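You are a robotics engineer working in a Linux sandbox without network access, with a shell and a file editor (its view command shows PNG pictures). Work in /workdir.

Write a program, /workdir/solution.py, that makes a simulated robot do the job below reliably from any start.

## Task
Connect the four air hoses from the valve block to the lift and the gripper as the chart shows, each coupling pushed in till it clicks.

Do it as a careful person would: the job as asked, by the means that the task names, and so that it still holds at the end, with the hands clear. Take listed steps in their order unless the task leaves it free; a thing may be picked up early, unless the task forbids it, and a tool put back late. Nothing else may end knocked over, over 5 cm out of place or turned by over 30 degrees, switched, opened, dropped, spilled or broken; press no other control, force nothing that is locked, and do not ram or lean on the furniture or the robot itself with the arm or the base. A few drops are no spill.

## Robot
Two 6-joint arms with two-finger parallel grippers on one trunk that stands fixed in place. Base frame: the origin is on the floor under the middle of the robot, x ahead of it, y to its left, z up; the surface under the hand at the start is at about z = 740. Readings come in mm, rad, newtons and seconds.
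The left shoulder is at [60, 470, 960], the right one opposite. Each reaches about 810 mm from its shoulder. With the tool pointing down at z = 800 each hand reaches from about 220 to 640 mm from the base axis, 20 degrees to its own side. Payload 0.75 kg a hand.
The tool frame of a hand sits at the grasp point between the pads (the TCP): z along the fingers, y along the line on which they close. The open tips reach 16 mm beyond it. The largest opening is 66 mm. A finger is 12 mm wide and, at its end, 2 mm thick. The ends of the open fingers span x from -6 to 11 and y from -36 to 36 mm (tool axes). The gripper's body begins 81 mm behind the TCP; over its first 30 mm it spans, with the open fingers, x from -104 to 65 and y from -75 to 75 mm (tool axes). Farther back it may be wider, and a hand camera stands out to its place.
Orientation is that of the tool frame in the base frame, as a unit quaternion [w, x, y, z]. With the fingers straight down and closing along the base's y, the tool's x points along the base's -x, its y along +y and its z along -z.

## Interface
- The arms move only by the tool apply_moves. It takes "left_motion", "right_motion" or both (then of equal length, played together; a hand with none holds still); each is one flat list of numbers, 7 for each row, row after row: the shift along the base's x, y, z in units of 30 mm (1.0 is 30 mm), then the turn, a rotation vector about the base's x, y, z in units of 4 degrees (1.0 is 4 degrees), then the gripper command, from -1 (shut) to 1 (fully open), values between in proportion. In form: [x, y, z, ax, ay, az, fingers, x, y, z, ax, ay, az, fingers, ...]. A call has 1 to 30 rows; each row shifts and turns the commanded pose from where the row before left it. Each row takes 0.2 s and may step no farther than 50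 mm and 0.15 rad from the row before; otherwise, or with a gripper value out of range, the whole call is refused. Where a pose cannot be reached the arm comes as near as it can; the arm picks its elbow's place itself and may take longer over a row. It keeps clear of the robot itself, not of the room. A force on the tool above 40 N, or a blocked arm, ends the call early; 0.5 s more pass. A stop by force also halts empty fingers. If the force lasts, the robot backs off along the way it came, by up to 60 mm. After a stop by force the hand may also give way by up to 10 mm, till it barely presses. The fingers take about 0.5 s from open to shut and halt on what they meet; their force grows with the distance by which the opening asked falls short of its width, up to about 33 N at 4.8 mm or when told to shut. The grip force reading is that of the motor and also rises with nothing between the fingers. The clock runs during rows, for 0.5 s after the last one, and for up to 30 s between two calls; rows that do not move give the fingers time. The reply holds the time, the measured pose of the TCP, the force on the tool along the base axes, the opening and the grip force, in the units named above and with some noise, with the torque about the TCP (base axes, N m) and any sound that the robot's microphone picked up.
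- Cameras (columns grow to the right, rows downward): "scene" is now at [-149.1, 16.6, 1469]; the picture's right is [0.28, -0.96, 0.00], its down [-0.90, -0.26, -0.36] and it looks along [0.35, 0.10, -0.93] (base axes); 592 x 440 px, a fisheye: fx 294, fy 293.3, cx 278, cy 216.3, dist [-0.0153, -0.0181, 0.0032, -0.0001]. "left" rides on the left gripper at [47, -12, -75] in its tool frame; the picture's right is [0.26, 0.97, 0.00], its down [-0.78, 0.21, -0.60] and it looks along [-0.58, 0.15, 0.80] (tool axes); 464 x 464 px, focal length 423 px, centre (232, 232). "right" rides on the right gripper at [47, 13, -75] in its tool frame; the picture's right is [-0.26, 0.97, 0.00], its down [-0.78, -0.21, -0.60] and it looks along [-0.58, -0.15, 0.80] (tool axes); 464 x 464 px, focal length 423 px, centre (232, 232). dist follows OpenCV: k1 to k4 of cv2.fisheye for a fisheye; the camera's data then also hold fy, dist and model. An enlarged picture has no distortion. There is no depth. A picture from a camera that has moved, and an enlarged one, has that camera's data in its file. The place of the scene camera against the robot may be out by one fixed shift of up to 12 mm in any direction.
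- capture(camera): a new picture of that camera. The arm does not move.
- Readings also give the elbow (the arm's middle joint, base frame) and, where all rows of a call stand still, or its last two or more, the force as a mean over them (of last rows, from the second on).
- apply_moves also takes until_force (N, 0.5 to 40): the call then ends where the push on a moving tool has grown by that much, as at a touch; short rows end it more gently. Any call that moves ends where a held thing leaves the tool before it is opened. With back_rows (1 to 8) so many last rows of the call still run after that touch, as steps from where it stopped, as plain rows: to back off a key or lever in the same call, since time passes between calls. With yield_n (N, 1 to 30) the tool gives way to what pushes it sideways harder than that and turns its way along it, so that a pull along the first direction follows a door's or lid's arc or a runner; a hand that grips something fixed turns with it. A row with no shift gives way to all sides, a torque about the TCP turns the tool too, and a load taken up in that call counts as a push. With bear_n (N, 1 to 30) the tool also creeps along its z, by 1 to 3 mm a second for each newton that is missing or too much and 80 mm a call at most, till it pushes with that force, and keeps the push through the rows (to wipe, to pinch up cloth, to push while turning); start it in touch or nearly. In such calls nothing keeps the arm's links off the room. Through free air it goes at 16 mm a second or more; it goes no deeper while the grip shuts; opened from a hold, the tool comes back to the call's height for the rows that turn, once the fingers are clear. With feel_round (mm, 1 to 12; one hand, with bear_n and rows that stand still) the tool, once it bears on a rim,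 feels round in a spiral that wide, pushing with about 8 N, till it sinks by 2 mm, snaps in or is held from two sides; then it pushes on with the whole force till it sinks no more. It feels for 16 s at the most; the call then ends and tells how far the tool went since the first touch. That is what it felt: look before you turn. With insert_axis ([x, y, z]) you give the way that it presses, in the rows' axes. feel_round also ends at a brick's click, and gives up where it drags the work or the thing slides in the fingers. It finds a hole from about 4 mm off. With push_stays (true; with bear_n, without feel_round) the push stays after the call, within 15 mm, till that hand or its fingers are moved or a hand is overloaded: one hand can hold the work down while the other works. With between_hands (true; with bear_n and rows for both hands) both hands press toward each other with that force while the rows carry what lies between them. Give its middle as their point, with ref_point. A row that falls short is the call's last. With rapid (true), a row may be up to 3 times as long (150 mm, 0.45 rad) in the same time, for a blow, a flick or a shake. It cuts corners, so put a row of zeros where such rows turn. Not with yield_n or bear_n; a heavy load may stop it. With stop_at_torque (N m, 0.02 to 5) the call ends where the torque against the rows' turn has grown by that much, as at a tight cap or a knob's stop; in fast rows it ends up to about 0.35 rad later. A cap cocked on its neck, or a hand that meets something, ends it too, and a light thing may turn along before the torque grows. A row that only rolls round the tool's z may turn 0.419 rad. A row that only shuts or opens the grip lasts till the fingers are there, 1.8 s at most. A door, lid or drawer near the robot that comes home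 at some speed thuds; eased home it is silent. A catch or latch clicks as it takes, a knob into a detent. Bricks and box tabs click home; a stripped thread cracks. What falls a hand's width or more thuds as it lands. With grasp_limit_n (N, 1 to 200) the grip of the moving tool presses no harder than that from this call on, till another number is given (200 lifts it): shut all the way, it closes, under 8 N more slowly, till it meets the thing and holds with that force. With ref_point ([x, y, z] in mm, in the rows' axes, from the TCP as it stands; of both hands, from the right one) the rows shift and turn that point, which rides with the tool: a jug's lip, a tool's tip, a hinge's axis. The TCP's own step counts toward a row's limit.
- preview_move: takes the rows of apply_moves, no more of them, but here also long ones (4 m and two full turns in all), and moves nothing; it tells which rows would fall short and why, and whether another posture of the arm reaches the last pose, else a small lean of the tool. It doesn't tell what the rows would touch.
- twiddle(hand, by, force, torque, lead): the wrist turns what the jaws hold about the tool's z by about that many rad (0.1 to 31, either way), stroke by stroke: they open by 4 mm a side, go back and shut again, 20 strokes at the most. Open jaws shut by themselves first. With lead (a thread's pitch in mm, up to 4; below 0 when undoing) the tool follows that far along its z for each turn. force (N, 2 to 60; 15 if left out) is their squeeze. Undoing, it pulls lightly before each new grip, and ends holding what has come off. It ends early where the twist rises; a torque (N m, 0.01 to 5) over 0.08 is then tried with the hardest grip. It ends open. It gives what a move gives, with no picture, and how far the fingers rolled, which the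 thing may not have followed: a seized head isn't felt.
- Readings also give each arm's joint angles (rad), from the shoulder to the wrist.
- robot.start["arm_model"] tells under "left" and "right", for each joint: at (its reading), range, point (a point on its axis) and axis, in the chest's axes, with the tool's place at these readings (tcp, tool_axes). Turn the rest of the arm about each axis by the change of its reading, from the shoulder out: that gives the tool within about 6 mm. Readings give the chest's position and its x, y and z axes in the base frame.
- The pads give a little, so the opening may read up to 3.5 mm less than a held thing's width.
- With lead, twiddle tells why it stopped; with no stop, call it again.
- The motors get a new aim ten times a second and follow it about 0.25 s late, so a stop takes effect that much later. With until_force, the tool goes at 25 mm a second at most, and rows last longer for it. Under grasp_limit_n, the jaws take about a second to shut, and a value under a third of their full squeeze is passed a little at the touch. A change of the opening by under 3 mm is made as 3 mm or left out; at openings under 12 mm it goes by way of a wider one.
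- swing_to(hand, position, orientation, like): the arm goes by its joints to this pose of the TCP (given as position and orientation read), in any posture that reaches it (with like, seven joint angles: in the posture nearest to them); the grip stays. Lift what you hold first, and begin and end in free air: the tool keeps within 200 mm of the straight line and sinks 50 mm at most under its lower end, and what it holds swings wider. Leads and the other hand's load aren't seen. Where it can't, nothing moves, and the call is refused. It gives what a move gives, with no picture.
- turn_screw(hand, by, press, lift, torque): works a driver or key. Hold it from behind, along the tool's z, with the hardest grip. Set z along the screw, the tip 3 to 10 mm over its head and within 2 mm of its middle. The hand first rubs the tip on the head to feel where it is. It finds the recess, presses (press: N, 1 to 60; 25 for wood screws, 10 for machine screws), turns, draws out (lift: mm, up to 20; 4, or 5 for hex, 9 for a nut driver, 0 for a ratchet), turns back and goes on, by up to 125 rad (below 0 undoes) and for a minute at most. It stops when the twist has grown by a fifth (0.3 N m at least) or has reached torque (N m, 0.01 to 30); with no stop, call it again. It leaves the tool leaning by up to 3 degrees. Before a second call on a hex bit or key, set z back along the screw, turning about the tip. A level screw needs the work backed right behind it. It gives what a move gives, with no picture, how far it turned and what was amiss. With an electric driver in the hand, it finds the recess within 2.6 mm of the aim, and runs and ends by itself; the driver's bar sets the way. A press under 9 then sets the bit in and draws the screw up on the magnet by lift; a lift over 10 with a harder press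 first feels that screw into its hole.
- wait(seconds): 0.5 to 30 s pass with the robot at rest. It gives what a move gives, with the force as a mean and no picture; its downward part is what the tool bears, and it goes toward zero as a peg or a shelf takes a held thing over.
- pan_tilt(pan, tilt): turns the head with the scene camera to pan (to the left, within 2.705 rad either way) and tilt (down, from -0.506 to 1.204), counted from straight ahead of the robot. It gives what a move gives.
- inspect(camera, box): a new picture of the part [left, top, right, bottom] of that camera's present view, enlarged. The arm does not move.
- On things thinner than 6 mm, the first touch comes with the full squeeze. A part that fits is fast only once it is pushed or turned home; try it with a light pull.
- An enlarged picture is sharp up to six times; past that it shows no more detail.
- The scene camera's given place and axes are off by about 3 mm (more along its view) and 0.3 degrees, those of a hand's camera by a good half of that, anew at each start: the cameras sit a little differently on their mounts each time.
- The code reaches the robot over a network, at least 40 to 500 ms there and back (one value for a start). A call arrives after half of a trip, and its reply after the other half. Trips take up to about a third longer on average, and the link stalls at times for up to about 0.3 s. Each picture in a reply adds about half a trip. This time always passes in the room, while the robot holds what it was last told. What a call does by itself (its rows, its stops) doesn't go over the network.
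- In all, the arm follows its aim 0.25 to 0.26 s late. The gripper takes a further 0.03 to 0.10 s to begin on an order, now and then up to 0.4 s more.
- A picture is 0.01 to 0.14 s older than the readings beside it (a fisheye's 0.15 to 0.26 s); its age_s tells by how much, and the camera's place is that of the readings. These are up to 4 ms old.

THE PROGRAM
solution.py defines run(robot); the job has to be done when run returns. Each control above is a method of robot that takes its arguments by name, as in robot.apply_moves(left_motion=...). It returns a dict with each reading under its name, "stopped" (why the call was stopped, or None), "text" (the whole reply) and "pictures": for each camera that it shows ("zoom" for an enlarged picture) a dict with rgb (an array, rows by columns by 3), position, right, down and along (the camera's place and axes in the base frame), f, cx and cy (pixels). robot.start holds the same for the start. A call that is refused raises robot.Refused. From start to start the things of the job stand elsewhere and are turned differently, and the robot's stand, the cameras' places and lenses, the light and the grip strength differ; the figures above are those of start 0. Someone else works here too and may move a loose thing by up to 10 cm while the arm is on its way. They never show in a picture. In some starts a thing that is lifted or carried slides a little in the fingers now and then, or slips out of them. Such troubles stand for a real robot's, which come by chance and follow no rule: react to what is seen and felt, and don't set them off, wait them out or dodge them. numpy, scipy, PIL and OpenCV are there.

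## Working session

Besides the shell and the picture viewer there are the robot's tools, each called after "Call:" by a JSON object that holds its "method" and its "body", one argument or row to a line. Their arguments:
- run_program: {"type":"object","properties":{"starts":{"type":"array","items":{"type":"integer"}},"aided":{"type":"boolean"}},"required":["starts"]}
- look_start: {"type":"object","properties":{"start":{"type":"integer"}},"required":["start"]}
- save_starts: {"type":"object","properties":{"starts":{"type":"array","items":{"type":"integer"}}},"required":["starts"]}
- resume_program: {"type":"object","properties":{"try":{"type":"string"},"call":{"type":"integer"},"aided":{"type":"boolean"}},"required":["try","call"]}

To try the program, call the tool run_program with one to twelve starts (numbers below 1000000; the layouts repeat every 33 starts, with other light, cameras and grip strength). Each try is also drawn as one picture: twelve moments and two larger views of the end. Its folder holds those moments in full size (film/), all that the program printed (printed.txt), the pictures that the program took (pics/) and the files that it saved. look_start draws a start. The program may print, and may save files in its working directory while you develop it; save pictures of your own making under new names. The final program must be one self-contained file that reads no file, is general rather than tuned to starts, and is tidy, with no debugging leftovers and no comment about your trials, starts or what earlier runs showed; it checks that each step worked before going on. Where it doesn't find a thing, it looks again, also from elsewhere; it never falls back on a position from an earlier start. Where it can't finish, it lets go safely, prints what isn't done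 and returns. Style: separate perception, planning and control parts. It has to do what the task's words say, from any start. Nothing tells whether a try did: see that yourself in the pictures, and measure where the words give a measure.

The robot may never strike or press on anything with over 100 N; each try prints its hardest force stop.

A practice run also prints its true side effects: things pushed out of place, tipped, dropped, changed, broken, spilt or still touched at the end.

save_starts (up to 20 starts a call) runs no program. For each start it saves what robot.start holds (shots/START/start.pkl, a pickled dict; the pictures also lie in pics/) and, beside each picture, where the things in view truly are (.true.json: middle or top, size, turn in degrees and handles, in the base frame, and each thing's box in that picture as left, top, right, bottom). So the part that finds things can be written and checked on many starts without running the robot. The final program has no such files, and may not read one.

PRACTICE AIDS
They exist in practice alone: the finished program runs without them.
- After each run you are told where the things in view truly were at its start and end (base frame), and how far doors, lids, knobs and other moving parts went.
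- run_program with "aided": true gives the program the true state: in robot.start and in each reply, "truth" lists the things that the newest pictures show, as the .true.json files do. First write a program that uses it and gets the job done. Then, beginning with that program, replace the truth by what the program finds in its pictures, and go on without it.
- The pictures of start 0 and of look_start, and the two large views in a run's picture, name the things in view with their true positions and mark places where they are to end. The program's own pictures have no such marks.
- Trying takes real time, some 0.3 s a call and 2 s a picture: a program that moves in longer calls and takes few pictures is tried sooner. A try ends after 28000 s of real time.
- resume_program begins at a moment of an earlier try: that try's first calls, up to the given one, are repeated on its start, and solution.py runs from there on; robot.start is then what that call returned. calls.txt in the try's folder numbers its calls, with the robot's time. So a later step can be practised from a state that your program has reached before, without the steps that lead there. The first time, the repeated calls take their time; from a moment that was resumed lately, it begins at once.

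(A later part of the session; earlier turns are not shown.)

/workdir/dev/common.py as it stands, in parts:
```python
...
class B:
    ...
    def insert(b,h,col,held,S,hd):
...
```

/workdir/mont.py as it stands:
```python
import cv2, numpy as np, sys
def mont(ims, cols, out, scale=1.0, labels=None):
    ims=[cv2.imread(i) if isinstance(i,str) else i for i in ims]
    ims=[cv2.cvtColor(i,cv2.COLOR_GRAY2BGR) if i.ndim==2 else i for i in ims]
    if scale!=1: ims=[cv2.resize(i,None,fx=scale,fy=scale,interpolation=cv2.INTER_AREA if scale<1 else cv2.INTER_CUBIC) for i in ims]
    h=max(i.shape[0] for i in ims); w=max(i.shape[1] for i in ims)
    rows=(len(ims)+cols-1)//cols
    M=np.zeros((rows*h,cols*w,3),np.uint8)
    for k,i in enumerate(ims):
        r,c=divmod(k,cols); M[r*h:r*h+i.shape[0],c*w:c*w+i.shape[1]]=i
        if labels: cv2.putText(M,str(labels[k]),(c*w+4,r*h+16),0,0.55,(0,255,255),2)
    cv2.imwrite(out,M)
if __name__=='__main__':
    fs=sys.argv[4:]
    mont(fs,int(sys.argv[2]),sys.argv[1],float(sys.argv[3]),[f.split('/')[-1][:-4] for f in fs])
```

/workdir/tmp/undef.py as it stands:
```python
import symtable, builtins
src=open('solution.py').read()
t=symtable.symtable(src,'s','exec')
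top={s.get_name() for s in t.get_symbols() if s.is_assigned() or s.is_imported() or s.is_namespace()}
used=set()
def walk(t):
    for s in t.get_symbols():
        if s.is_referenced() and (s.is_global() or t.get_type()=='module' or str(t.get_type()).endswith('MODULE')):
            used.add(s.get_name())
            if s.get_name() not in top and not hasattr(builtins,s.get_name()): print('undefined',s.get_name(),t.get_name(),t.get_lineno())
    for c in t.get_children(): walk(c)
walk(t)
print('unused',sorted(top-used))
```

```bash
cd /workdir && grep -n cKDTree src/* && cat mk.sh && sed -n 1,330p solution.py
```

```text
src/a_geometry.py:19:from scipy.spatial import cKDTree
#!/bin/bash
cd /workdir; if [ "$1" = final ]; then cat src/*.py > solution.py; else cat src/*.py dev/rec.py dev/trace.py $@ > solution.py; fi; python3 -m pyflakes solution.py 2>/dev/null | head; python3 -c "import ast;ast.parse(open('solution.py').read())"
"""Connects the four air hoses from the valve block to the lift and the gripper, as the chart shows.

The head's camera finds the blocks and reads the chart; the blocks' labels then calibrate the hands' cameras.
Each hose is lifted by one coupling, caught at the other by the second hand, and pushed home at both ends
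until the latches click. A last look checks that all couplings are seated.
"""

import contextlib
import functools
import itertools
import math
import re
from collections import namedtuple

import cv2
import numpy as np
from scipy import ndimage
from scipy.optimize import least_squares, linear_sum_assignment
from scipy.spatial import cKDTree
from scipy.spatial.transform import Rotation

# ======================================================================================
# Geometry (mm and rad)
# ======================================================================================

HANDS = ("left", "right")
OTHER = {"left": "right", "right": "left"}
SIDE = {"left": 1.0, "right": -1.0}
UP = np.array([0.0, 0.0, 1.0])
DEG = np.pi / 180
JOINTS = [0, 1, 3, 4, 5, 6]         # those of an arm's seven readings that belong to its six joints


def norm(v):
    return np.linalg.norm(v, axis=-1)


def unit(v):
    v = np.asarray(v, float)
    return v / np.maximum(norm(v), 1e-9)[..., None]


def turn(vector):
    return cv2.Rodrigues(np.asarray(vector, float))[0]


def turn_vector(matrix):
    return Rotation.from_matrix(matrix).as_rotvec()


def turn_x(angle):
    c, s = math.cos(angle), math.sin(angle)
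    return np.array([[1.0, 0.0, 0.0], [0.0, c, -s], [0.0, s, c]])


def turn_y(angle):
    c, s = math.cos(angle), math.sin(angle)
    return np.array([[c, 0.0, s], [0.0, 1.0, 0.0], [-s, 0.0, c]])


def turn_z(angle):
    c, s = math.cos(angle), math.sin(angle)
    return np.array([[c, -s, 0.0], [s, c, 0.0], [0.0, 0.0, 1.0]])


def turn_between(a, b):
    """The shortest turn that takes direction a to direction b."""
    axis = np.cross(a, b)
    return turn(unit(axis) * np.arctan2(norm(axis), np.dot(a, b)))


def orthonormal(matrix):
    u, _, vt = np.linalg.svd(matrix)
    return u @ vt


def heading_of(v):
    return np.arctan2(v[1], v[0])


def direction(heading):
    return turn_z(heading)[:, 0]


def level(v):
    return v * np.array([1.0, 1.0, 0.0])


def tool_axes(heading, lean):
    """Fingers down, then leaned so that they point toward the heading."""
    return turn_z(heading) @ turn_y(np.pi - lean)


class Kinematics:
    """Closed-form kinematics of one arm, sized from the robot's own arm model."""

    def __init__(self, model, chest):
        at = np.array(model["at"])[JOINTS]
        points = np.array(model["point"])[JOINTS] + chest
        axes = np.array(model["axis"])[JOINTS]
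        tcp = np.array(model["tcp"]) + chest
        self.low, self.high = np.array(model["range"])[JOINTS].T
        self.shoulder = points[1]
        upper, fore, hand = points[2] - points[1], points[4] - points[2], tcp - points[4]
        self.upper, self.fore, self.hand = norm(upper), norm(fore), norm(hand)
        self.sign = np.sign([axes[0][2], 1, 1, axes[3] @ fore, 1, axes[5] @ hand])
        outward = turn_z(self.sign[0] * at[0])[:, 0]
        self.crank = np.arctan2(upper @ outward, upper[2]) - at[1]

    def chain(self, q):
        """Elbow, wrist, TCP, tool axes and the six joint axes."""
        a = q * self.sign
        base = turn_z(a[0])
        elbow = self.shoulder + base @ turn_y(a[1] + self.crank)[:, 2] * self.upper
        fore = base @ turn_y(a[1] + a[2] - np.pi / 2) @ turn_x(a[3])
        wrist = elbow + fore[:, 0] * self.fore
        tool = fore @ turn_y(a[4]) @ turn_x(a[5]) @ turn_y(np.pi / 2)
        axes = np.array([UP, base[:, 1], base[:, 1], fore[:, 0], fore[:, 1], tool[:, 2]])
        return elbow, wrist, wrist + tool[:, 2] * self.hand, tool, axes * self.sign[:, None]

    def pose(self, q):
        return self.chain(q)[2:4]

    def jacobian(self, q, point=None):
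        elbow, wrist, tcp, _, axes = self.chain(q)
        pivots = np.array([self.shoulder, self.shoulder, elbow, wrist, wrist, wrist])
        return np.vstack([np.cross(axes, (tcp if point is None else point) - pivots).T, axes.T])

    def step(self, q, position, axes, damping=10.0):
        """The small change of the joints that takes the tool from posture q to a pose close by."""
        here, turned = self.pose(q)
        slope = self.jacobian(q) * np.array([1, 1, 1, 150, 150, 150])[:, None]
        miss = np.r_[position - here, 150 * turn_vector(axes @ turned.T)]
        return np.linalg.solve(slope.T @ slope + damping ** 2 * np.eye(6), slope.T @ miss)

    def arm_angles(self, wrist):
        """The first three joints for this place of the wrist, or None if it is out of reach."""
        d = wrist - self.shoulder
        reach = norm(d)
        if not 60 < reach < self.upper + self.fore - 0.5:
            return None
        at_shoulder = np.arccos((self.upper ** 2 + reach ** 2 - self.fore ** 2) / (2 * self.upper * reach))
        at_elbow = np.arccos((self.upper ** 2 + self.fore ** 2 - reach ** 2) / (2 * self.upper * self.fore))
        slope = np.arccos(d[2] / reach) - at_shoulder
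        return np.array([heading_of(d) * self.sign[0], slope - self.crank, np.pi - at_elbow + self.crank])

    def solve(self, position, axes, margin=0.15):
        """The posture for this pose, clear of the joints' limits and of a straight wrist; or None."""
        arm = self.arm_angles(position - axes[:, 2] * self.hand)
        if arm is None:
            return None
        fore = turn_z(arm[0] * self.sign[0]) @ turn_y(arm[1] + arm[2] - np.pi / 2)
        m = fore.T @ axes @ turn_y(-np.pi / 2)
        wrist = [np.arctan2(m[1, 0], -m[2, 0]), np.arccos(np.clip(m[0, 0], -1, 1)), np.arctan2(m[0, 1], m[0, 2])]
        q = np.r_[arm, wrist * self.sign[3:]]
        return q if self.leeway(q) > margin else None

    def leeway(self, q):
        """How far a posture is from a joint limit, a straight elbow and a straight wrist."""
        return min(np.min(q - self.low), np.min(self.high - q), q[2] - self.crank - 0.2, q[4] - 0.1)

    def shifted(self, q, shift, swivel=np.zeros(3), margin=0.03):
        """The posture that continues q with the tool moved by `shift` and turned by `swivel`, or None."""
        position, axes = self.pose(q)
        moved = self.solve(position + shift, turn(swivel) @ axes, margin)
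        return moved if moved is not None and np.abs(moved - q).max() < 1.3 else None


# ======================================================================================
# The parts of the job
# ======================================================================================

BENCH_Z = 740.0                     # nominal; refined by the calibration
BLOCK_HEIGHT = 40.3                 # bench to the labels on a block's top
SOCKET_HEIGHT = 16.0
RING_RADIUS = 3.85                  # the bright ring round a socket's bore
HEX_RADIUS, HEX_HALF = 7.0, 14.0    # a coupling's coloured body
NIPPLE_RADIUS, NIPPLE_LENGTH = 3.0, 13.0
FERRULE_RADIUS, FERRULE_LENGTH = 4.5, 8.0
TAIL_LENGTH = HEX_HALF + FERRULE_LENGTH
HEX_VERTICES = np.array([[end, HEX_RADIUS * math.cos(k * np.pi / 3), HEX_RADIUS * math.sin(k * np.pi / 3)]
                         for end in (HEX_HALF, -HEX_HALF) for k in range(6)])
HOSE_LENGTH, HOSE_RADIUS, HOSE_BEND = 363.0, 3.0, 30.0
HANDY_LEAD, LONGEST_LEAD = 35.0, 215.0      # how far behind a coupling its hose is gripped
HUES = {"red": 2.0, "yellow": 49.0, "green": 131.0, "blue": 222.0}
HUE_WIDTHS = {"red": 8.0, "yellow": 12.0, "green": 20.0, "blue": 14.0}
PURITIES = {"red": 0.24, "yellow": 0.27, "green": 0.16, "blue": 0.22}     # least saturation

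# A block's frame lies in the middle of its row of port labels, x toward the sockets.
BLOCK_SHAPES = {
    "valve": dict(ports=(75, 25, -25, -75), label=(10, 13), socket_x=24.1, name_x=-12.1, name_half=60,
                  boxes=[(-12, 66, -104, 104, 0), (-19, 75, -125, 125, -33), (44, 66, -92, 92, 20)]),
    "lift": dict(ports=(28, -28), label=(9, 22), socket_x=25.0, name_x=-13.3, name_half=30,
                 boxes=[(-13, 41, -84, 54, 0), (-22, 51, -100, 71, -33)]),
    "gripper": dict(ports=(28, -28), label=(9, 22), socket_x=25.0, name_x=-13.3, name_half=40,
                    boxes=[(-13, 41, -54, 54, 0), (-8, 36, -86, -54, -8), (-22, 51, -100, 71, -33)]),
}

Box = namedtuple("Box", "middle axes half")


def rectangle(middle, up, left):
    """Corners as a reader sees them: top left, top right, bottom right, bottom left."""
    middle, up, left = (np.array(v, float) for v in (middle, up, left))
    return np.array([middle + up + left, middle + up - left, middle - up - left, middle - up + left])


class Block:
    """The valve block, the lift or the gripper, screwed to the bench."""

    def __init__(self, kind, origin, yaw):
        self.kind, self.shape = kind, BLOCK_SHAPES[kind]
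        self.origin, self.yaw = np.array(origin, float), yaw

    def to_world(self, points):
        return np.asarray(points, float) @ turn_z(self.yaw).T + self.origin

    def labels(self):
        """Corners of the port labels and, last, of the name plate on the front."""
        s = self.shape
        tops = [rectangle([0, y, 0], [s["label"][0], 0, 0], [0, s["label"][1], 0]) for y in s["ports"]]
        return self.to_world(tops + [rectangle([s["name_x"], 0, -18.3], [0, 0, 9.1], [0, s["name_half"], 0])])

    def sockets(self):
        return self.to_world([[self.shape["socket_x"], y, SOCKET_HEIGHT] for y in self.shape["ports"]])

    def boxes(self):
        axes = turn_z(self.yaw)
        parts = [Box(self.to_world([(x0 + x1) / 2, (y0 + y1) / 2, top - 50]), axes, [(x1 - x0) / 2, (y1 - y0) / 2, 50])
                 for x0, x1, y0, y1, top in self.shape["boxes"]]
        return parts + [Box(socket - 10 * UP, axes, [8, 8, 10]) for socket in self.sockets()]


class Chart:
    """The leaning card. Each row has a valve port's number, a coloured bar and where the hose goes."""

    ROWS = (193, 139, 85, 31)
    NUMBER, BAR, GOAL = (-177, -123), (-123, 41), (41, 197)

    def __init__(self, foot, yaw):
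        self.foot, self.axes = np.array(foot, float), turn_z(yaw) @ turn_y(29.5 * DEG)

    def point(self, right, up):
        return self.foot + self.axes @ [0, -right, up]

    def bar_ends(self):
        return np.array([[self.point(right, row - 7) for right in self.BAR] for row in self.ROWS])

    def fields(self, column):
        """Corners of the writing in one column, row by row."""
        half = (column[1] - column[0]) / 2 - 4
        return [rectangle(self.point(np.mean(column), row), 16.5 * self.axes[:, 2], half * self.axes[:, 1])
                for row in self.ROWS]

    def box(self):
        return Box(self.point(0, 150) + 40 * self.axes[:, 0], self.axes, [52, 222, 162])


class Coupling:
    """Middle of the hex body, direction of the nipple, and direction of one hex corner.

    With a `lead` it stands for a piece of hose, gripped in the coupling's stead, that far behind it."""

    def __init__(self, middle, axis, corner=None, lead=0.0):
        self.middle, self.axis, self.lead = np.array(middle, float), unit(axis), lead
        if corner is None:
            corner = np.cross(self.axis, UP if abs(self.axis[2]) < 0.99 else [1, 0, 0])
        self.corner = unit(corner - self.axis * (self.axis @ corner))

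    @property
    def tip(self):
        return self.middle + self.axis * (HEX_HALF + NIPPLE_LENGTH)

    @property
    def tail(self):
        return self.middle - self.axis * TAIL_LENGTH

    @property
    def rest(self):
        """The length of hose behind the tail."""
        return HOSE_LENGTH - (self.lead + TAIL_LENGTH if self.lead else 0)

    def along(self, distances):
        return self.middle + np.asarray(distances, float)[..., None] * self.axis

    def moved(self, position, axes):
        return Coupling(position + axes @ self.middle, axes @ self.axis, axes @ self.corner, self.lead)

    def seen_from(self, position, axes):
        return self.moved(-axes.T @ position, axes.T)

    def nudged(self, change):
        axes = turn(change[3:])
        return Coupling(self.middle + change[:3], axes @ self.axis, axes @ self.corner)

    def frame(self):
        return np.array([self.axis, self.corner, np.cross(self.axis, self.corner)])

    def to_world(self, points):
        return self.middle + np.asarray(points, float) @ self.frame

    def circle(self, distance, radius, count):
        angles = np.arange(count) * 2 * np.pi / count
        return self.to_world(np.c_[np.full(count, distance), radius * np.cos(angles), radius * np.sin(angles)])

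    def dangling_mate(self):
        """About where the hose's other coupling hangs when only this one is held."""
        return hanging_from(self.tail, -self.axis, self.rest)

    def on_offer(self):
        """About where a second hand can take over: at the coupling if the hose is held, else at the hose."""
        if self.lead:
            return hanging_from(self.middle, self.axis, self.lead)
        return Coupling(self.tail - HANDY_LEAD * self.axis, self.axis, lead=HANDY_LEAD)


def hanging_from(point, outward, length):
    """About where a coupling hangs on so much hose, which leaves a point in this direction."""
    first = np.arccos(np.clip(-outward[2], -1, 1)) / 2
    last = 2 * np.arctan(np.tan(first / 2) * np.exp(-length / HOSE_BEND))
    ahead = unit(level(outward))
    axis = np.sin(2 * last) * ahead - np.cos(2 * last) * UP
    drop = length - 2 * HOSE_BEND * (np.cos(last) - np.cos(first))
    overhang = 1.2 * HOSE_BEND * (np.sin(first) - np.sin(last))
    return Coupling(point + overhang * ahead - drop * UP + TAIL_LENGTH * axis, axis)


# ======================================================================================
# Perception: pictures, labels, blocks and calibration
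```

```bash
cd /workdir && sed -i '/import cKDTree/d' src/a_geometry.py && ./mk.sh final && python3 tmp/undef.py && python3 -c "import solution" && cp solution.py tmp/solution_final1.py && md5sum solution.py
```

```text
unused ['run']
975369a2c912ceccbee8c6d3762c75eb  solution.py
```

Call:
{"method": "run_program", "body": {
  "starts": [297,300,301,305,306,309,311,316,318,324,327,329]
}}

```text
start 297: the program ran to its end; ended at 996 s after 400 calls; force stops 0; side effects: none; picture: runs/038_start297/film.png
truly, at the start (base frame, mm): yellow hose middle [364.0, 342.0, 743.0]; yellow coupling middle [266.0, 397.0, 746.0], turned -106.0 degrees; yellow coupling middle [252.0, 347.0, 746.0], turned -106.0 degrees; green hose middle [367.0, -253.0, 743.0]; green coupling middle [262.0, -212.0, 746.0], turned -98.0 degrees; green coupling middle [255.0, -264.0, 746.0], turned -98.0 degrees; blue hose middle [485.0, 266.0, 743.0]; blue coupling middle [374.0, 274.0, 746.0], turned -81.0 degrees; blue coupling middle [382.0, 223.0, 746.0], turned -81.0 degrees; red hose middle [530.0, -354.0, 743.0]; red coupling middle [419.0, -352.0, 746.0], turned -78.0 degrees; red coupling middle [429.0, -402.0, 746.0], turned -78.0 degrees; hose chart middle [745.0, 66.0, 873.0], turned -101.0 degrees
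truly, at the end (base frame, mm): yellow hose middle [409.0, 43.0, 822.0]; yellow coupling middle [484.0, 85.0, 808.0], turned -122.0 degrees; green hose middle [448.0, 118.0, 823.0]; green coupling middle [484.0, 35.0, 808.0], turned -66.0 degrees; blue hose middle [451.0, -92.0, 832.0]; blue coupling middle [484.0, -15.0, 808.0], turned -98.0 degrees; blue coupling middle [339.0, -114.0, 807.0], turned 18.0 degrees; red hose middle [429.0, -8.0, 835.0]; red coupling middle [339.0, -58.0, 808.0], turned -162.0 degrees; red coupling middle [484.0, -65.0, 808.0], turned -27.0 degrees
All four hoses are connected.

start 300: the program ran to its end; ended at 910 s after 420 calls; force stops 0; side effects: none; picture: runs/038_start300/film.png
truly, at the start (base frame, mm): yellow hose middle [495.0, 457.0, 743.0]; yellow coupling middle [385.0, 481.0, 746.0], turned -89.0 degrees; yellow coupling middle [386.0, 429.0, 746.0], turned -89.0 degrees; green hose middle [477.0, -220.0, 743.0]; green coupling middle [369.0, -192.0, 746.0], turned -91.0 degrees; green coupling middle [367.0, -244.0, 746.0], turned -91.0 degrees; blue hose middle [399.0, 249.0, 743.0]; blue coupling middle [319.0, 328.0, 746.0], turned -121.0 degrees; blue coupling middle [292.0, 283.0, 746.0], turned -121.0 degrees; red hose middle [511.0, -339.0, 743.0]; red coupling middle [399.0, -335.0, 746.0], turned -79.0 degrees; red coupling middle [409.0, -386.0, 746.0], turned -79.0 degrees
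truly, at the end (base frame, mm): yellow hose middle [411.0, 42.0, 820.0]; yellow coupling middle [339.0, 106.0, 808.0], turned 31.0 degrees; yellow coupling middle [484.0, 85.0, 808.0], turned -153.0 degrees; green hose middle [447.0, 117.0, 822.0]; green coupling middle [484.0, 35.0, 808.0], turned -66.0 degrees; blue hose middle [449.0, -92.0, 828.0]; blue coupling middle [484.0, -15.0, 808.0], turned -104.0 degrees; blue coupling middle [339.0, -114.0, 807.0], turned 22.0 degrees; red hose middle [417.0, -7.0, 824.0]; red coupling middle [484.0, -65.0, 808.0], turned -22.0 degrees; red coupling middle [339.0, -58.0, 808.0], turned 124.0 degrees
All four hoses are connected.

start 301: the program ran to its end; ended at 1006 s after 434 calls; force stops 0; side effects: none; picture: runs/038_start301/film.png
truly, at the start (base frame, mm): yellow hose middle [450.0, 277.0, 743.0]; yellow coupling middle [354.0, 334.0, 746.0], turned -107.0 degrees; yellow coupling middle [338.0, 284.0, 746.0], turned -107.0 degrees; green hose middle [371.0, -168.0, 743.0]; green coupling middle [262.0, -143.0, 746.0], turned -90.0 degrees; green coupling middle [262.0, -195.0, 746.0], turned -90.0 degrees; blue hose middle [357.0, 373.0, 746.0]; blue coupling middle [247.0, 355.0, 746.0], turned -65.0 degrees; blue coupling middle [269.0, 308.0, 746.0], turned -65.0 degrees; red hose middle [363.0, -309.0, 743.0]; red coupling middle [252.0, -305.0, 746.0], turned -79.0 degrees; red coupling middle [262.0, -356.0, 746.0], turned -79.0 degrees; hose chart middle [687.0, 150.0, 873.0], turned -101.0 degrees
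truly, at the end (base frame, mm): yellow hose middle [373.0, 103.0, 813.0]; yellow coupling middle [289.0, 156.0, 808.0], turned 67.0 degrees; yellow coupling middle [434.0, 135.0, 808.0], turned -149.0 degrees; green hose middle [361.0, 139.0, 810.0]; green coupling middle [289.0, 212.0, 808.0], turned 84.0 degrees; green coupling middle [434.0, 85.0, 809.0], turned -46.0 degrees; blue hose middle [396.0, -31.0, 816.0]; blue coupling middle [434.0, 35.0, 808.0], turned -104.0 degrees; blue coupling middle [289.0, -64.0, 808.0], turned 89.0 degrees; red hose middle [368.0, 43.0, 824.0]; yellow agar plate middle [389.0, -857.0, 754.0], turned -77.0 degrees; blue-capped pot middle [479.0, -857.0, 781.0], turned -90.0 degrees
All four hoses are connected.

start 305: the program ran to its end; ended at 1206 s after 510 calls; force stops 1, the hardest at 40 N; side effects: none; picture: runs/038_start305/film.png
truly, at the start (base frame, mm): yellow hose middle [455.0, 217.0, 743.0]; yellow coupling middle [377.0, 298.0, 746.0], turned -123.0 degrees; yellow coupling middle [350.0, 254.0, 746.0], turned -119.0 degrees; green hose middle [444.0, -393.0, 743.0]; green coupling middle [347.0, -338.0, 746.0], turned -107.0 degrees; green coupling middle [332.0, -388.0, 746.0], turned -107.0 degrees; blue hose middle [463.0, 143.0, 744.0]; blue coupling middle [357.0, 170.0, 746.0], turned -92.0 degrees; blue coupling middle [352.0, 122.0, 746.0], turned -89.0 degrees; red hose middle [481.0, -572.0, 743.0]
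truly, at the end (base frame, mm): yellow hose middle [416.0, -27.0, 806.0]; yellow coupling middle [484.0, -15.0, 808.0], turned -163.0 degrees; yellow coupling middle [339.0, 6.0, 808.0], turned 49.0 degrees; green hose middle [451.0, 23.0, 834.0]; green coupling middle [339.0, 62.0, 808.0], turned 159.0 degrees; green coupling middle [484.0, -65.0, 808.0], turned -81.0 degrees; blue hose middle [442.0, -193.0, 818.0]; blue coupling middle [484.0, -115.0, 808.0], turned -159.0 degrees; blue coupling middle [339.0, -214.0, 808.0], turned 23.0 degrees; red hose middle [402.0, -180.0, 904.0]; red coupling middle [484.0, -165.0, 808.0], turned -64.0 degrees; red coupling middle [339.0, -159.0, 808.0], turned 149.0 degrees
yellow hose: stopped in row 9 (right hand): the force on the tool passed its limit at 40 N (the readings are from after the stop); the commanded pose is now the measured one
green hose: stopped in row 11 (right hand): the held thing left the tool; the commanded pose is now the measured one
red hose: a coupling isn't seated
All four hoses are connected.

start 306: the program ran to its end; ended at 1101 s after 509 calls; force stops 0; side effects: none; picture: runs/038_start306/film.png
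truly, at the start (base frame, mm): yellow hose middle [422.0, 267.0, 743.0]; yellow coupling middle [310.0, 258.0, 746.0], turned -72.0 degrees; yellow coupling middle [327.0, 209.0, 746.0], turned -72.0 degrees; green hose middle [513.0, -334.0, 743.0]; green coupling middle [409.0, -375.0, 746.0], turned -55.0 degrees; green coupling middle [438.0, -418.0, 746.0], turned -55.0 degrees; blue hose middle [408.0, 106.0, 743.0]; blue coupling middle [308.0, 154.0, 746.0], turned -102.0 degrees; blue coupling middle [297.0, 103.0, 746.0], turned -102.0 degrees; red hose middle [380.0, -475.0, 743.0]; red coupling middle [270.0, -455.0, 746.0], turned -87.0 degrees; red coupling middle [273.0, -507.0, 746.0], turned -87.0 degrees; hose chart middle [723.0, -6.0, 873.0], turned -83.0 degrees
truly, at the end (base frame, mm): yellow hose middle [428.0, -83.0, 819.0]; yellow coupling middle [484.0, -65.0, 808.0], turned -165.0 degrees; green hose middle [414.0, -67.0, 872.0]; green coupling middle [484.0, -115.0, 808.0], turned -82.0 degrees; green coupling middle [339.0, 12.0, 807.0], turned 160.0 degrees; blue hose middle [410.0, -215.0, 812.0]; blue coupling middle [484.0, -165.0, 808.0], turned 115.0 degrees; blue coupling middle [339.0, -264.0, 808.0], turned 87.0 degrees; red hose middle [418.0, -157.0, 825.0]; red coupling middle [484.0, -215.0, 808.0], turned -39.0 degrees; red coupling middle [339.0, -208.0, 808.0], turned 156.0 degrees
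All four hoses are connected.

start 309: the program ran to its end; ended at 1073 s after 471 calls; force stops 0; side effects: none; picture: runs/038_start309/film.png
truly, at the start (base frame, mm): yellow hose middle [523.0, 340.0, 743.0]; yellow coupling middle [417.0, 377.0, 746.0], turned -96.0 degrees; yellow coupling middle [412.0, 325.0, 746.0], turned -96.0 degrees; green hose middle [514.0, -360.0, 744.0]; green coupling middle [434.0, -284.0, 746.0], turned -114.0 degrees; green coupling middle [404.0, -329.0, 746.0], turned -121.0 degrees; blue hose middle [430.0, 272.0, 743.0]; blue coupling middle [319.0, 288.0, 746.0], turned -84.0 degrees; blue coupling middle [324.0, 236.0, 746.0], turned -84.0 degrees; red hose middle [533.0, -360.0, 745.0]; red coupling middle [422.0, -378.0, 746.0], turned -68.0 degrees; red coupling middle [444.0, -427.0, 746.0], turned -65.0 degrees
truly, at the end (base frame, mm): yellow hose middle [438.0, 28.0, 887.0]; yellow coupling middle [534.0, 35.0, 808.0], turned 171.0 degrees; green hose middle [498.0, 67.0, 823.0]; green coupling middle [534.0, -15.0, 808.0], turned 95.0 degrees; green coupling middle [389.0, 112.0, 808.0], turned -28.0 degrees; blue hose middle [493.0, -146.0, 821.0]; blue coupling middle [534.0, -65.0, 808.0], turned -163.0 degrees; blue coupling middle [389.0, -164.0, 808.0], turned 10.0 degrees; red hose middle [463.0, -51.0, 840.0]; red coupling middle [534.0, -115.0, 808.0], turned -5.0 degrees; red coupling middle [389.0, -108.0, 808.0], turned 154.0 degrees
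All four hoses are connected.

start 311: the program ran to its end; ended at 1371 s after 593 calls; force stops 0; side effects: none; picture: runs/038_start311/film.png
truly, at the start (base frame, mm): yellow hose middle [456.0, 265.0, 743.0]; yellow coupling middle [365.0, 331.0, 746.0], turned -113.0 degrees; yellow coupling middle [345.0, 283.0, 746.0], turned -113.0 degrees; green hose middle [499.0, -309.0, 743.0]; green coupling middle [388.0, -308.0, 746.0], turned -77.0 degrees; green coupling middle [399.0, -358.0, 746.0], turned -77.0 degrees; blue hose middle [453.0, 124.0, 743.0]; blue coupling middle [353.0, 174.0, 746.0], turned -103.0 degrees; blue coupling middle [341.0, 123.0, 746.0], turned -103.0 degrees; red hose middle [448.0, -482.0, 743.0]; red coupling middle [338.0, -461.0, 746.0], turned -87.0 degrees
truly, at the end (base frame, mm): yellow hose middle [406.0, 42.0, 846.0]; yellow coupling middle [339.0, 6.0, 808.0], turned -20.0 degrees; yellow coupling middle [484.0, -15.0, 808.0], turned 166.0 degrees; green hose middle [427.0, 0.0, 887.0]; green coupling middle [484.0, -65.0, 808.0], turned -82.0 degrees; green coupling middle [339.0, 62.0, 808.0], turned 144.0 degrees; blue hose middle [446.0, -189.0, 823.0]; blue coupling middle [484.0, -115.0, 808.0], turned -129.0 degrees; blue coupling middle [339.0, -214.0, 808.0], turned 33.0 degrees; red hose middle [431.0, -116.0, 817.0]; red coupling middle [484.0, -165.0, 808.0], turned -65.0 degrees; red coupling middle [339.0, -158.0, 808.0], turned 95.0 degrees
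red hose: the fingers didn't close on what they were after
All four hoses are connected.

start 316: the program ran to its end; ended at 1070 s after 468 calls; force stops 0; side effects: none; picture: runs/038_start316/film.png
truly, at the start (base frame, mm): yellow hose middle [450.0, 430.0, 743.0]; green hose middle [362.0, -246.0, 743.0]; green coupling middle [249.0, -243.0, 746.0], turned -62.0 degrees; green coupling middle [273.0, -289.0, 746.0], turned -62.0 degrees; blue hose middle [361.0, 245.0, 743.0]; blue coupling middle [249.0, 242.0, 746.0], turned -75.0 degrees; blue coupling middle [262.0, 192.0, 746.0], turned -75.0 degrees; red hose middle [448.0, -489.0, 743.0]; red coupling middle [356.0, -426.0, 746.0], turned -111.0 degrees; red coupling middle [337.0, -474.0, 746.0], turned -111.0 degrees; hose chart middle [641.0, 87.0, 873.0], turned -77.0 degrees
truly, at the end (base frame, mm): yellow hose middle [437.0, 89.0, 867.0]; yellow coupling middle [339.0, 56.0, 808.0], turned -136.0 degrees; yellow coupling middle [484.0, 35.0, 808.0], turned -30.0 degrees; green hose middle [430.0, 62.0, 842.0]; green coupling middle [339.0, 112.0, 808.0], turned 29.0 degrees; green coupling middle [484.0, -15.0, 808.0], turned -68.0 degrees; blue hose middle [444.0, -146.0, 826.0]; blue coupling middle [484.0, -65.0, 808.0], turned -157.0 degrees; blue coupling middle [339.0, -165.0, 808.0], turned 23.0 degrees; red hose middle [399.0, -145.0, 810.0]; red coupling middle [484.0, -115.0, 808.0], turned 1.0 degrees
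green hose: the coupling isn't where it was
All four hoses are connected.

start 318: the program ran to its end; ended at 889 s after 409 calls; force stops 0; side effects: none; picture: runs/038_start318/film.png
truly, at the start (base frame, mm): yellow hose middle [340.0, 285.0, 743.0]; yellow coupling middle [229.0, 300.0, 746.0], turned -84.0 degrees; yellow coupling middle [234.0, 249.0, 746.0], turned -84.0 degrees; green hose middle [461.0, -373.0, 743.0]; green coupling middle [363.0, -351.0, 746.0], turned -95.0 degrees; green coupling middle [358.0, -403.0, 746.0], turned -95.0 degrees; blue hose middle [316.0, 187.0, 743.0]; blue coupling middle [206.0, 209.0, 746.0], turned -88.0 degrees; red hose middle [322.0, -444.0, 743.0]; hose chart middle [623.0, -191.0, 873.0], turned -93.0 degrees
truly, at the end (base frame, mm): yellow hose middle [366.0, -27.0, 807.0]; yellow coupling middle [434.0, -15.0, 808.0], turned -171.0 degrees; green hose middle [405.0, 14.0, 828.0]; green coupling middle [289.0, 62.0, 808.0], turned 139.0 degrees; green coupling middle [434.0, -65.0, 808.0], turned -84.0 degrees; blue hose middle [387.0, -189.0, 816.0]; blue coupling middle [434.0, -115.0, 808.0], turned -167.0 degrees; blue coupling middle [289.0, -214.0, 808.0], turned 45.0 degrees; red hose middle [371.0, -129.0, 812.0]; red coupling middle [289.0, -158.0, 808.0], turned 146.0 degrees; red coupling middle [434.0, -165.0, 808.0], turned -24.0 degrees
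All four hoses are connected.

start 324: the program ran to its end; ended at 957 s after 409 calls; force stops 0; side effects: none; picture: runs/038_start324/film.png
truly, at the start (base frame, mm): yellow hose middle [439.0, 345.0, 743.0]; yellow coupling middle [349.0, 412.0, 746.0], turned -113.0 degrees; yellow coupling middle [329.0, 364.0, 746.0], turned -113.0 degrees; green hose middle [390.0, -262.0, 743.0]; green coupling middle [278.0, -273.0, 746.0], turned -70.0 degrees; green coupling middle [299.0, -330.0, 746.0], turned -67.0 degrees; blue hose middle [340.0, 278.0, 743.0]; blue coupling middle [231.0, 301.0, 746.0], turned -88.0 degrees; blue coupling middle [232.0, 249.0, 746.0], turned -88.0 degrees; red hose middle [306.0, -338.0, 743.0]; hose chart middle [655.0, -49.0, 873.0], turned -91.0 degrees
truly, at the end (base frame, mm): yellow hose middle [359.0, -7.0, 819.0]; yellow coupling middle [289.0, 56.0, 808.0], turned 53.0 degrees; yellow coupling middle [434.0, 35.0, 808.0], turned -165.0 degrees; green hose middle [370.0, 44.0, 889.0]; green coupling middle [434.0, -15.0, 808.0], turned -84.0 degrees; green coupling middle [289.0, 112.0, 808.0], turned 113.0 degrees; blue hose middle [367.0, -136.0, 896.0]; blue coupling middle [434.0, -65.0, 808.0], turned -165.0 degrees; red hose middle [373.0, -115.0, 820.0]; red coupling middle [434.0, -115.0, 808.0], turned 64.0 degrees
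All four hoses are connected.

start 327: the program ran to its end; ended at 1064 s after 509 calls; force stops 0; side effects: none; picture: runs/038_start327/film.png
truly, at the start (base frame, mm): yellow hose middle [486.0, 331.0, 743.0]; yellow coupling middle [376.0, 352.0, 746.0], turned -114.0 degrees; green hose middle [568.0, -292.0, 743.0]; green coupling middle [490.0, -208.0, 746.0], turned -113.0 degrees; green coupling middle [470.0, -256.0, 746.0], turned -113.0 degrees; blue hose middle [478.0, 229.0, 743.0]; blue coupling middle [377.0, 277.0, 746.0], turned -102.0 degrees; blue coupling middle [366.0, 226.0, 746.0], turned -102.0 degrees; red hose middle [455.0, -399.0, 743.0]; red coupling middle [343.0, -405.0, 746.0], turned -73.0 degrees; red coupling middle [358.0, -455.0, 746.0], turned -73.0 degrees
truly, at the end (base frame, mm): yellow hose middle [474.0, 79.0, 833.0]; yellow coupling middle [534.0, 35.0, 808.0], turned -158.0 degrees; green hose middle [497.0, 81.0, 841.0]; green coupling middle [389.0, 112.0, 808.0], turned 167.0 degrees; green coupling middle [534.0, -15.0, 808.0], turned 10.0 degrees; blue hose middle [486.0, -147.0, 819.0]; blue coupling middle [534.0, -65.0, 808.0], turned 175.0 degrees; blue coupling middle [389.0, -164.0, 808.0], turned 13.0 degrees; red hose middle [465.0, -52.0, 836.0]; red coupling middle [534.0, -115.0, 808.0], turned -26.0 degrees; red coupling middle [389.0, -108.0, 808.0], turned 158.0 degrees
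green hose: the coupling has shifted in the fingers
All four hoses are connected.

start 329: the program ran to its end; ended at 1267 s after 556 calls; force stops 0; side effects: none; picture: runs/038_start329/film.png
truly, at the start (base frame, mm): yellow hose middle [529.0, 264.0, 743.0]; yellow coupling middle [418.0, 277.0, 746.0], turned -84.0 degrees; yellow coupling middle [424.0, 226.0, 746.0], turned -84.0 degrees; green hose middle [403.0, -365.0, 743.0]; blue hose middle [475.0, 149.0, 743.0]; blue coupling middle [365.0, 126.0, 746.0], turned -65.0 degrees; blue coupling middle [387.0, 79.0, 746.0], turned -65.0 degrees; red hose middle [561.0, -601.0, 743.0]; red coupling middle [468.0, -539.0, 746.0], turned -110.0 degrees; red coupling middle [450.0, -588.0, 746.0], turned -110.0 degrees; hose chart middle [691.0, -192.0, 873.0], turned -94.0 degrees
truly, at the end (base frame, mm): yellow hose middle [478.0, -99.0, 819.0]; yellow coupling middle [534.0, -65.0, 808.0], turned -155.0 degrees; yellow coupling middle [389.0, -44.0, 808.0], turned -27.0 degrees; green hose middle [500.0, -30.0, 846.0]; green coupling middle [389.0, 12.0, 808.0], turned -153.0 degrees; green coupling middle [534.0, -115.0, 808.0], turned -113.0 degrees; blue hose middle [447.0, -218.0, 844.0]; blue coupling middle [534.0, -165.0, 808.0], turned 87.0 degrees; blue coupling middle [389.0, -264.0, 808.0], turned 15.0 degrees; red hose middle [458.0, -242.0, 877.0]; red coupling middle [534.0, -215.0, 808.0], turned -11.0 degrees; red coupling middle [389.0, -208.0, 808.0], turned 176.0 degrees
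All four hoses are connected.
```

```bash
cd /workdir && cat dev/ends.py && python3 dev/ends.py 038 297 300 301 && cp tmp/a.png tmp/e1.png && python3 dev/ends.py 038 306 309 316 && cp tmp/a.png tmp/e2.png && python3 dev/ends.py 038 318 324 327 && cp tmp/a.png tmp/e3.png; ls runs/038_start301; ls runs/038_start301/film
```

```text
import sys,glob,cv2,numpy as np
sys.path.insert(0,'/workdir')
from mont import mont
ims=[];names=[]
for st in sys.argv[2:]:
    fs=sorted(glob.glob(f'/workdir/runs/{sys.argv[1]}_start{st}/pics/*.png'),key=lambda f:int(f.split('/')[-1].split('_')[0]))[-3:]
    for f in fs: ims.append(cv2.resize(cv2.imread(f),(300,300),interpolation=cv2.INTER_AREA)[70:260]); names.append(st)
mont(ims,6,'/workdir/tmp/a.png',1,names)
calls.txt
film
film.png
pics
printed.txt
solution.py
00_0s.png
01_46s.png
02_75s.png
03_120s.png
04_171s.png
05_246s.png
06_308s.png
07_434s.png
08_599s.png
09_785s.png
10_872s.png
11_1006s.png
```

```bash
cd /workdir && ls runs/038_start301/pics | tail -12; cat > dev/ends2.py <<'E'
import sys,glob,cv2,numpy as np
sys.path.insert(0,'/workdir')
from mont import mont
ims=[];names=[]
for st in sys.argv[3:]:
    fs=sorted(glob.glob(f'/workdir/runs/{sys.argv[1]}_start{st}/pics/*.png'),key=lambda f:int(f.split('/')[-1].split('_')[0]))[-3:]
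    for f in fs: ims.append(cv2.resize(cv2.imread(f),(460,460),interpolation=cv2.INTER_AREA)[100:400]); names.append(st)
mont(ims,3,sys.argv[2],1,names)
E
python3 dev/ends2.py 038 tmp/e1.png 297 300 301; python3 dev/ends2.py 038 tmp/e2.png 306 309 316;  python3 dev/ends2.py 038 tmp/e3.png 318 324 327
```

```text
469_zoom.json
469_zoom.png
470_zoom.json
470_zoom.png
480_zoom.json
480_zoom.png
484_zoom.json
484_zoom.png
485_zoom.json
485_zoom.png
486_zoom.json
486_zoom.png
```

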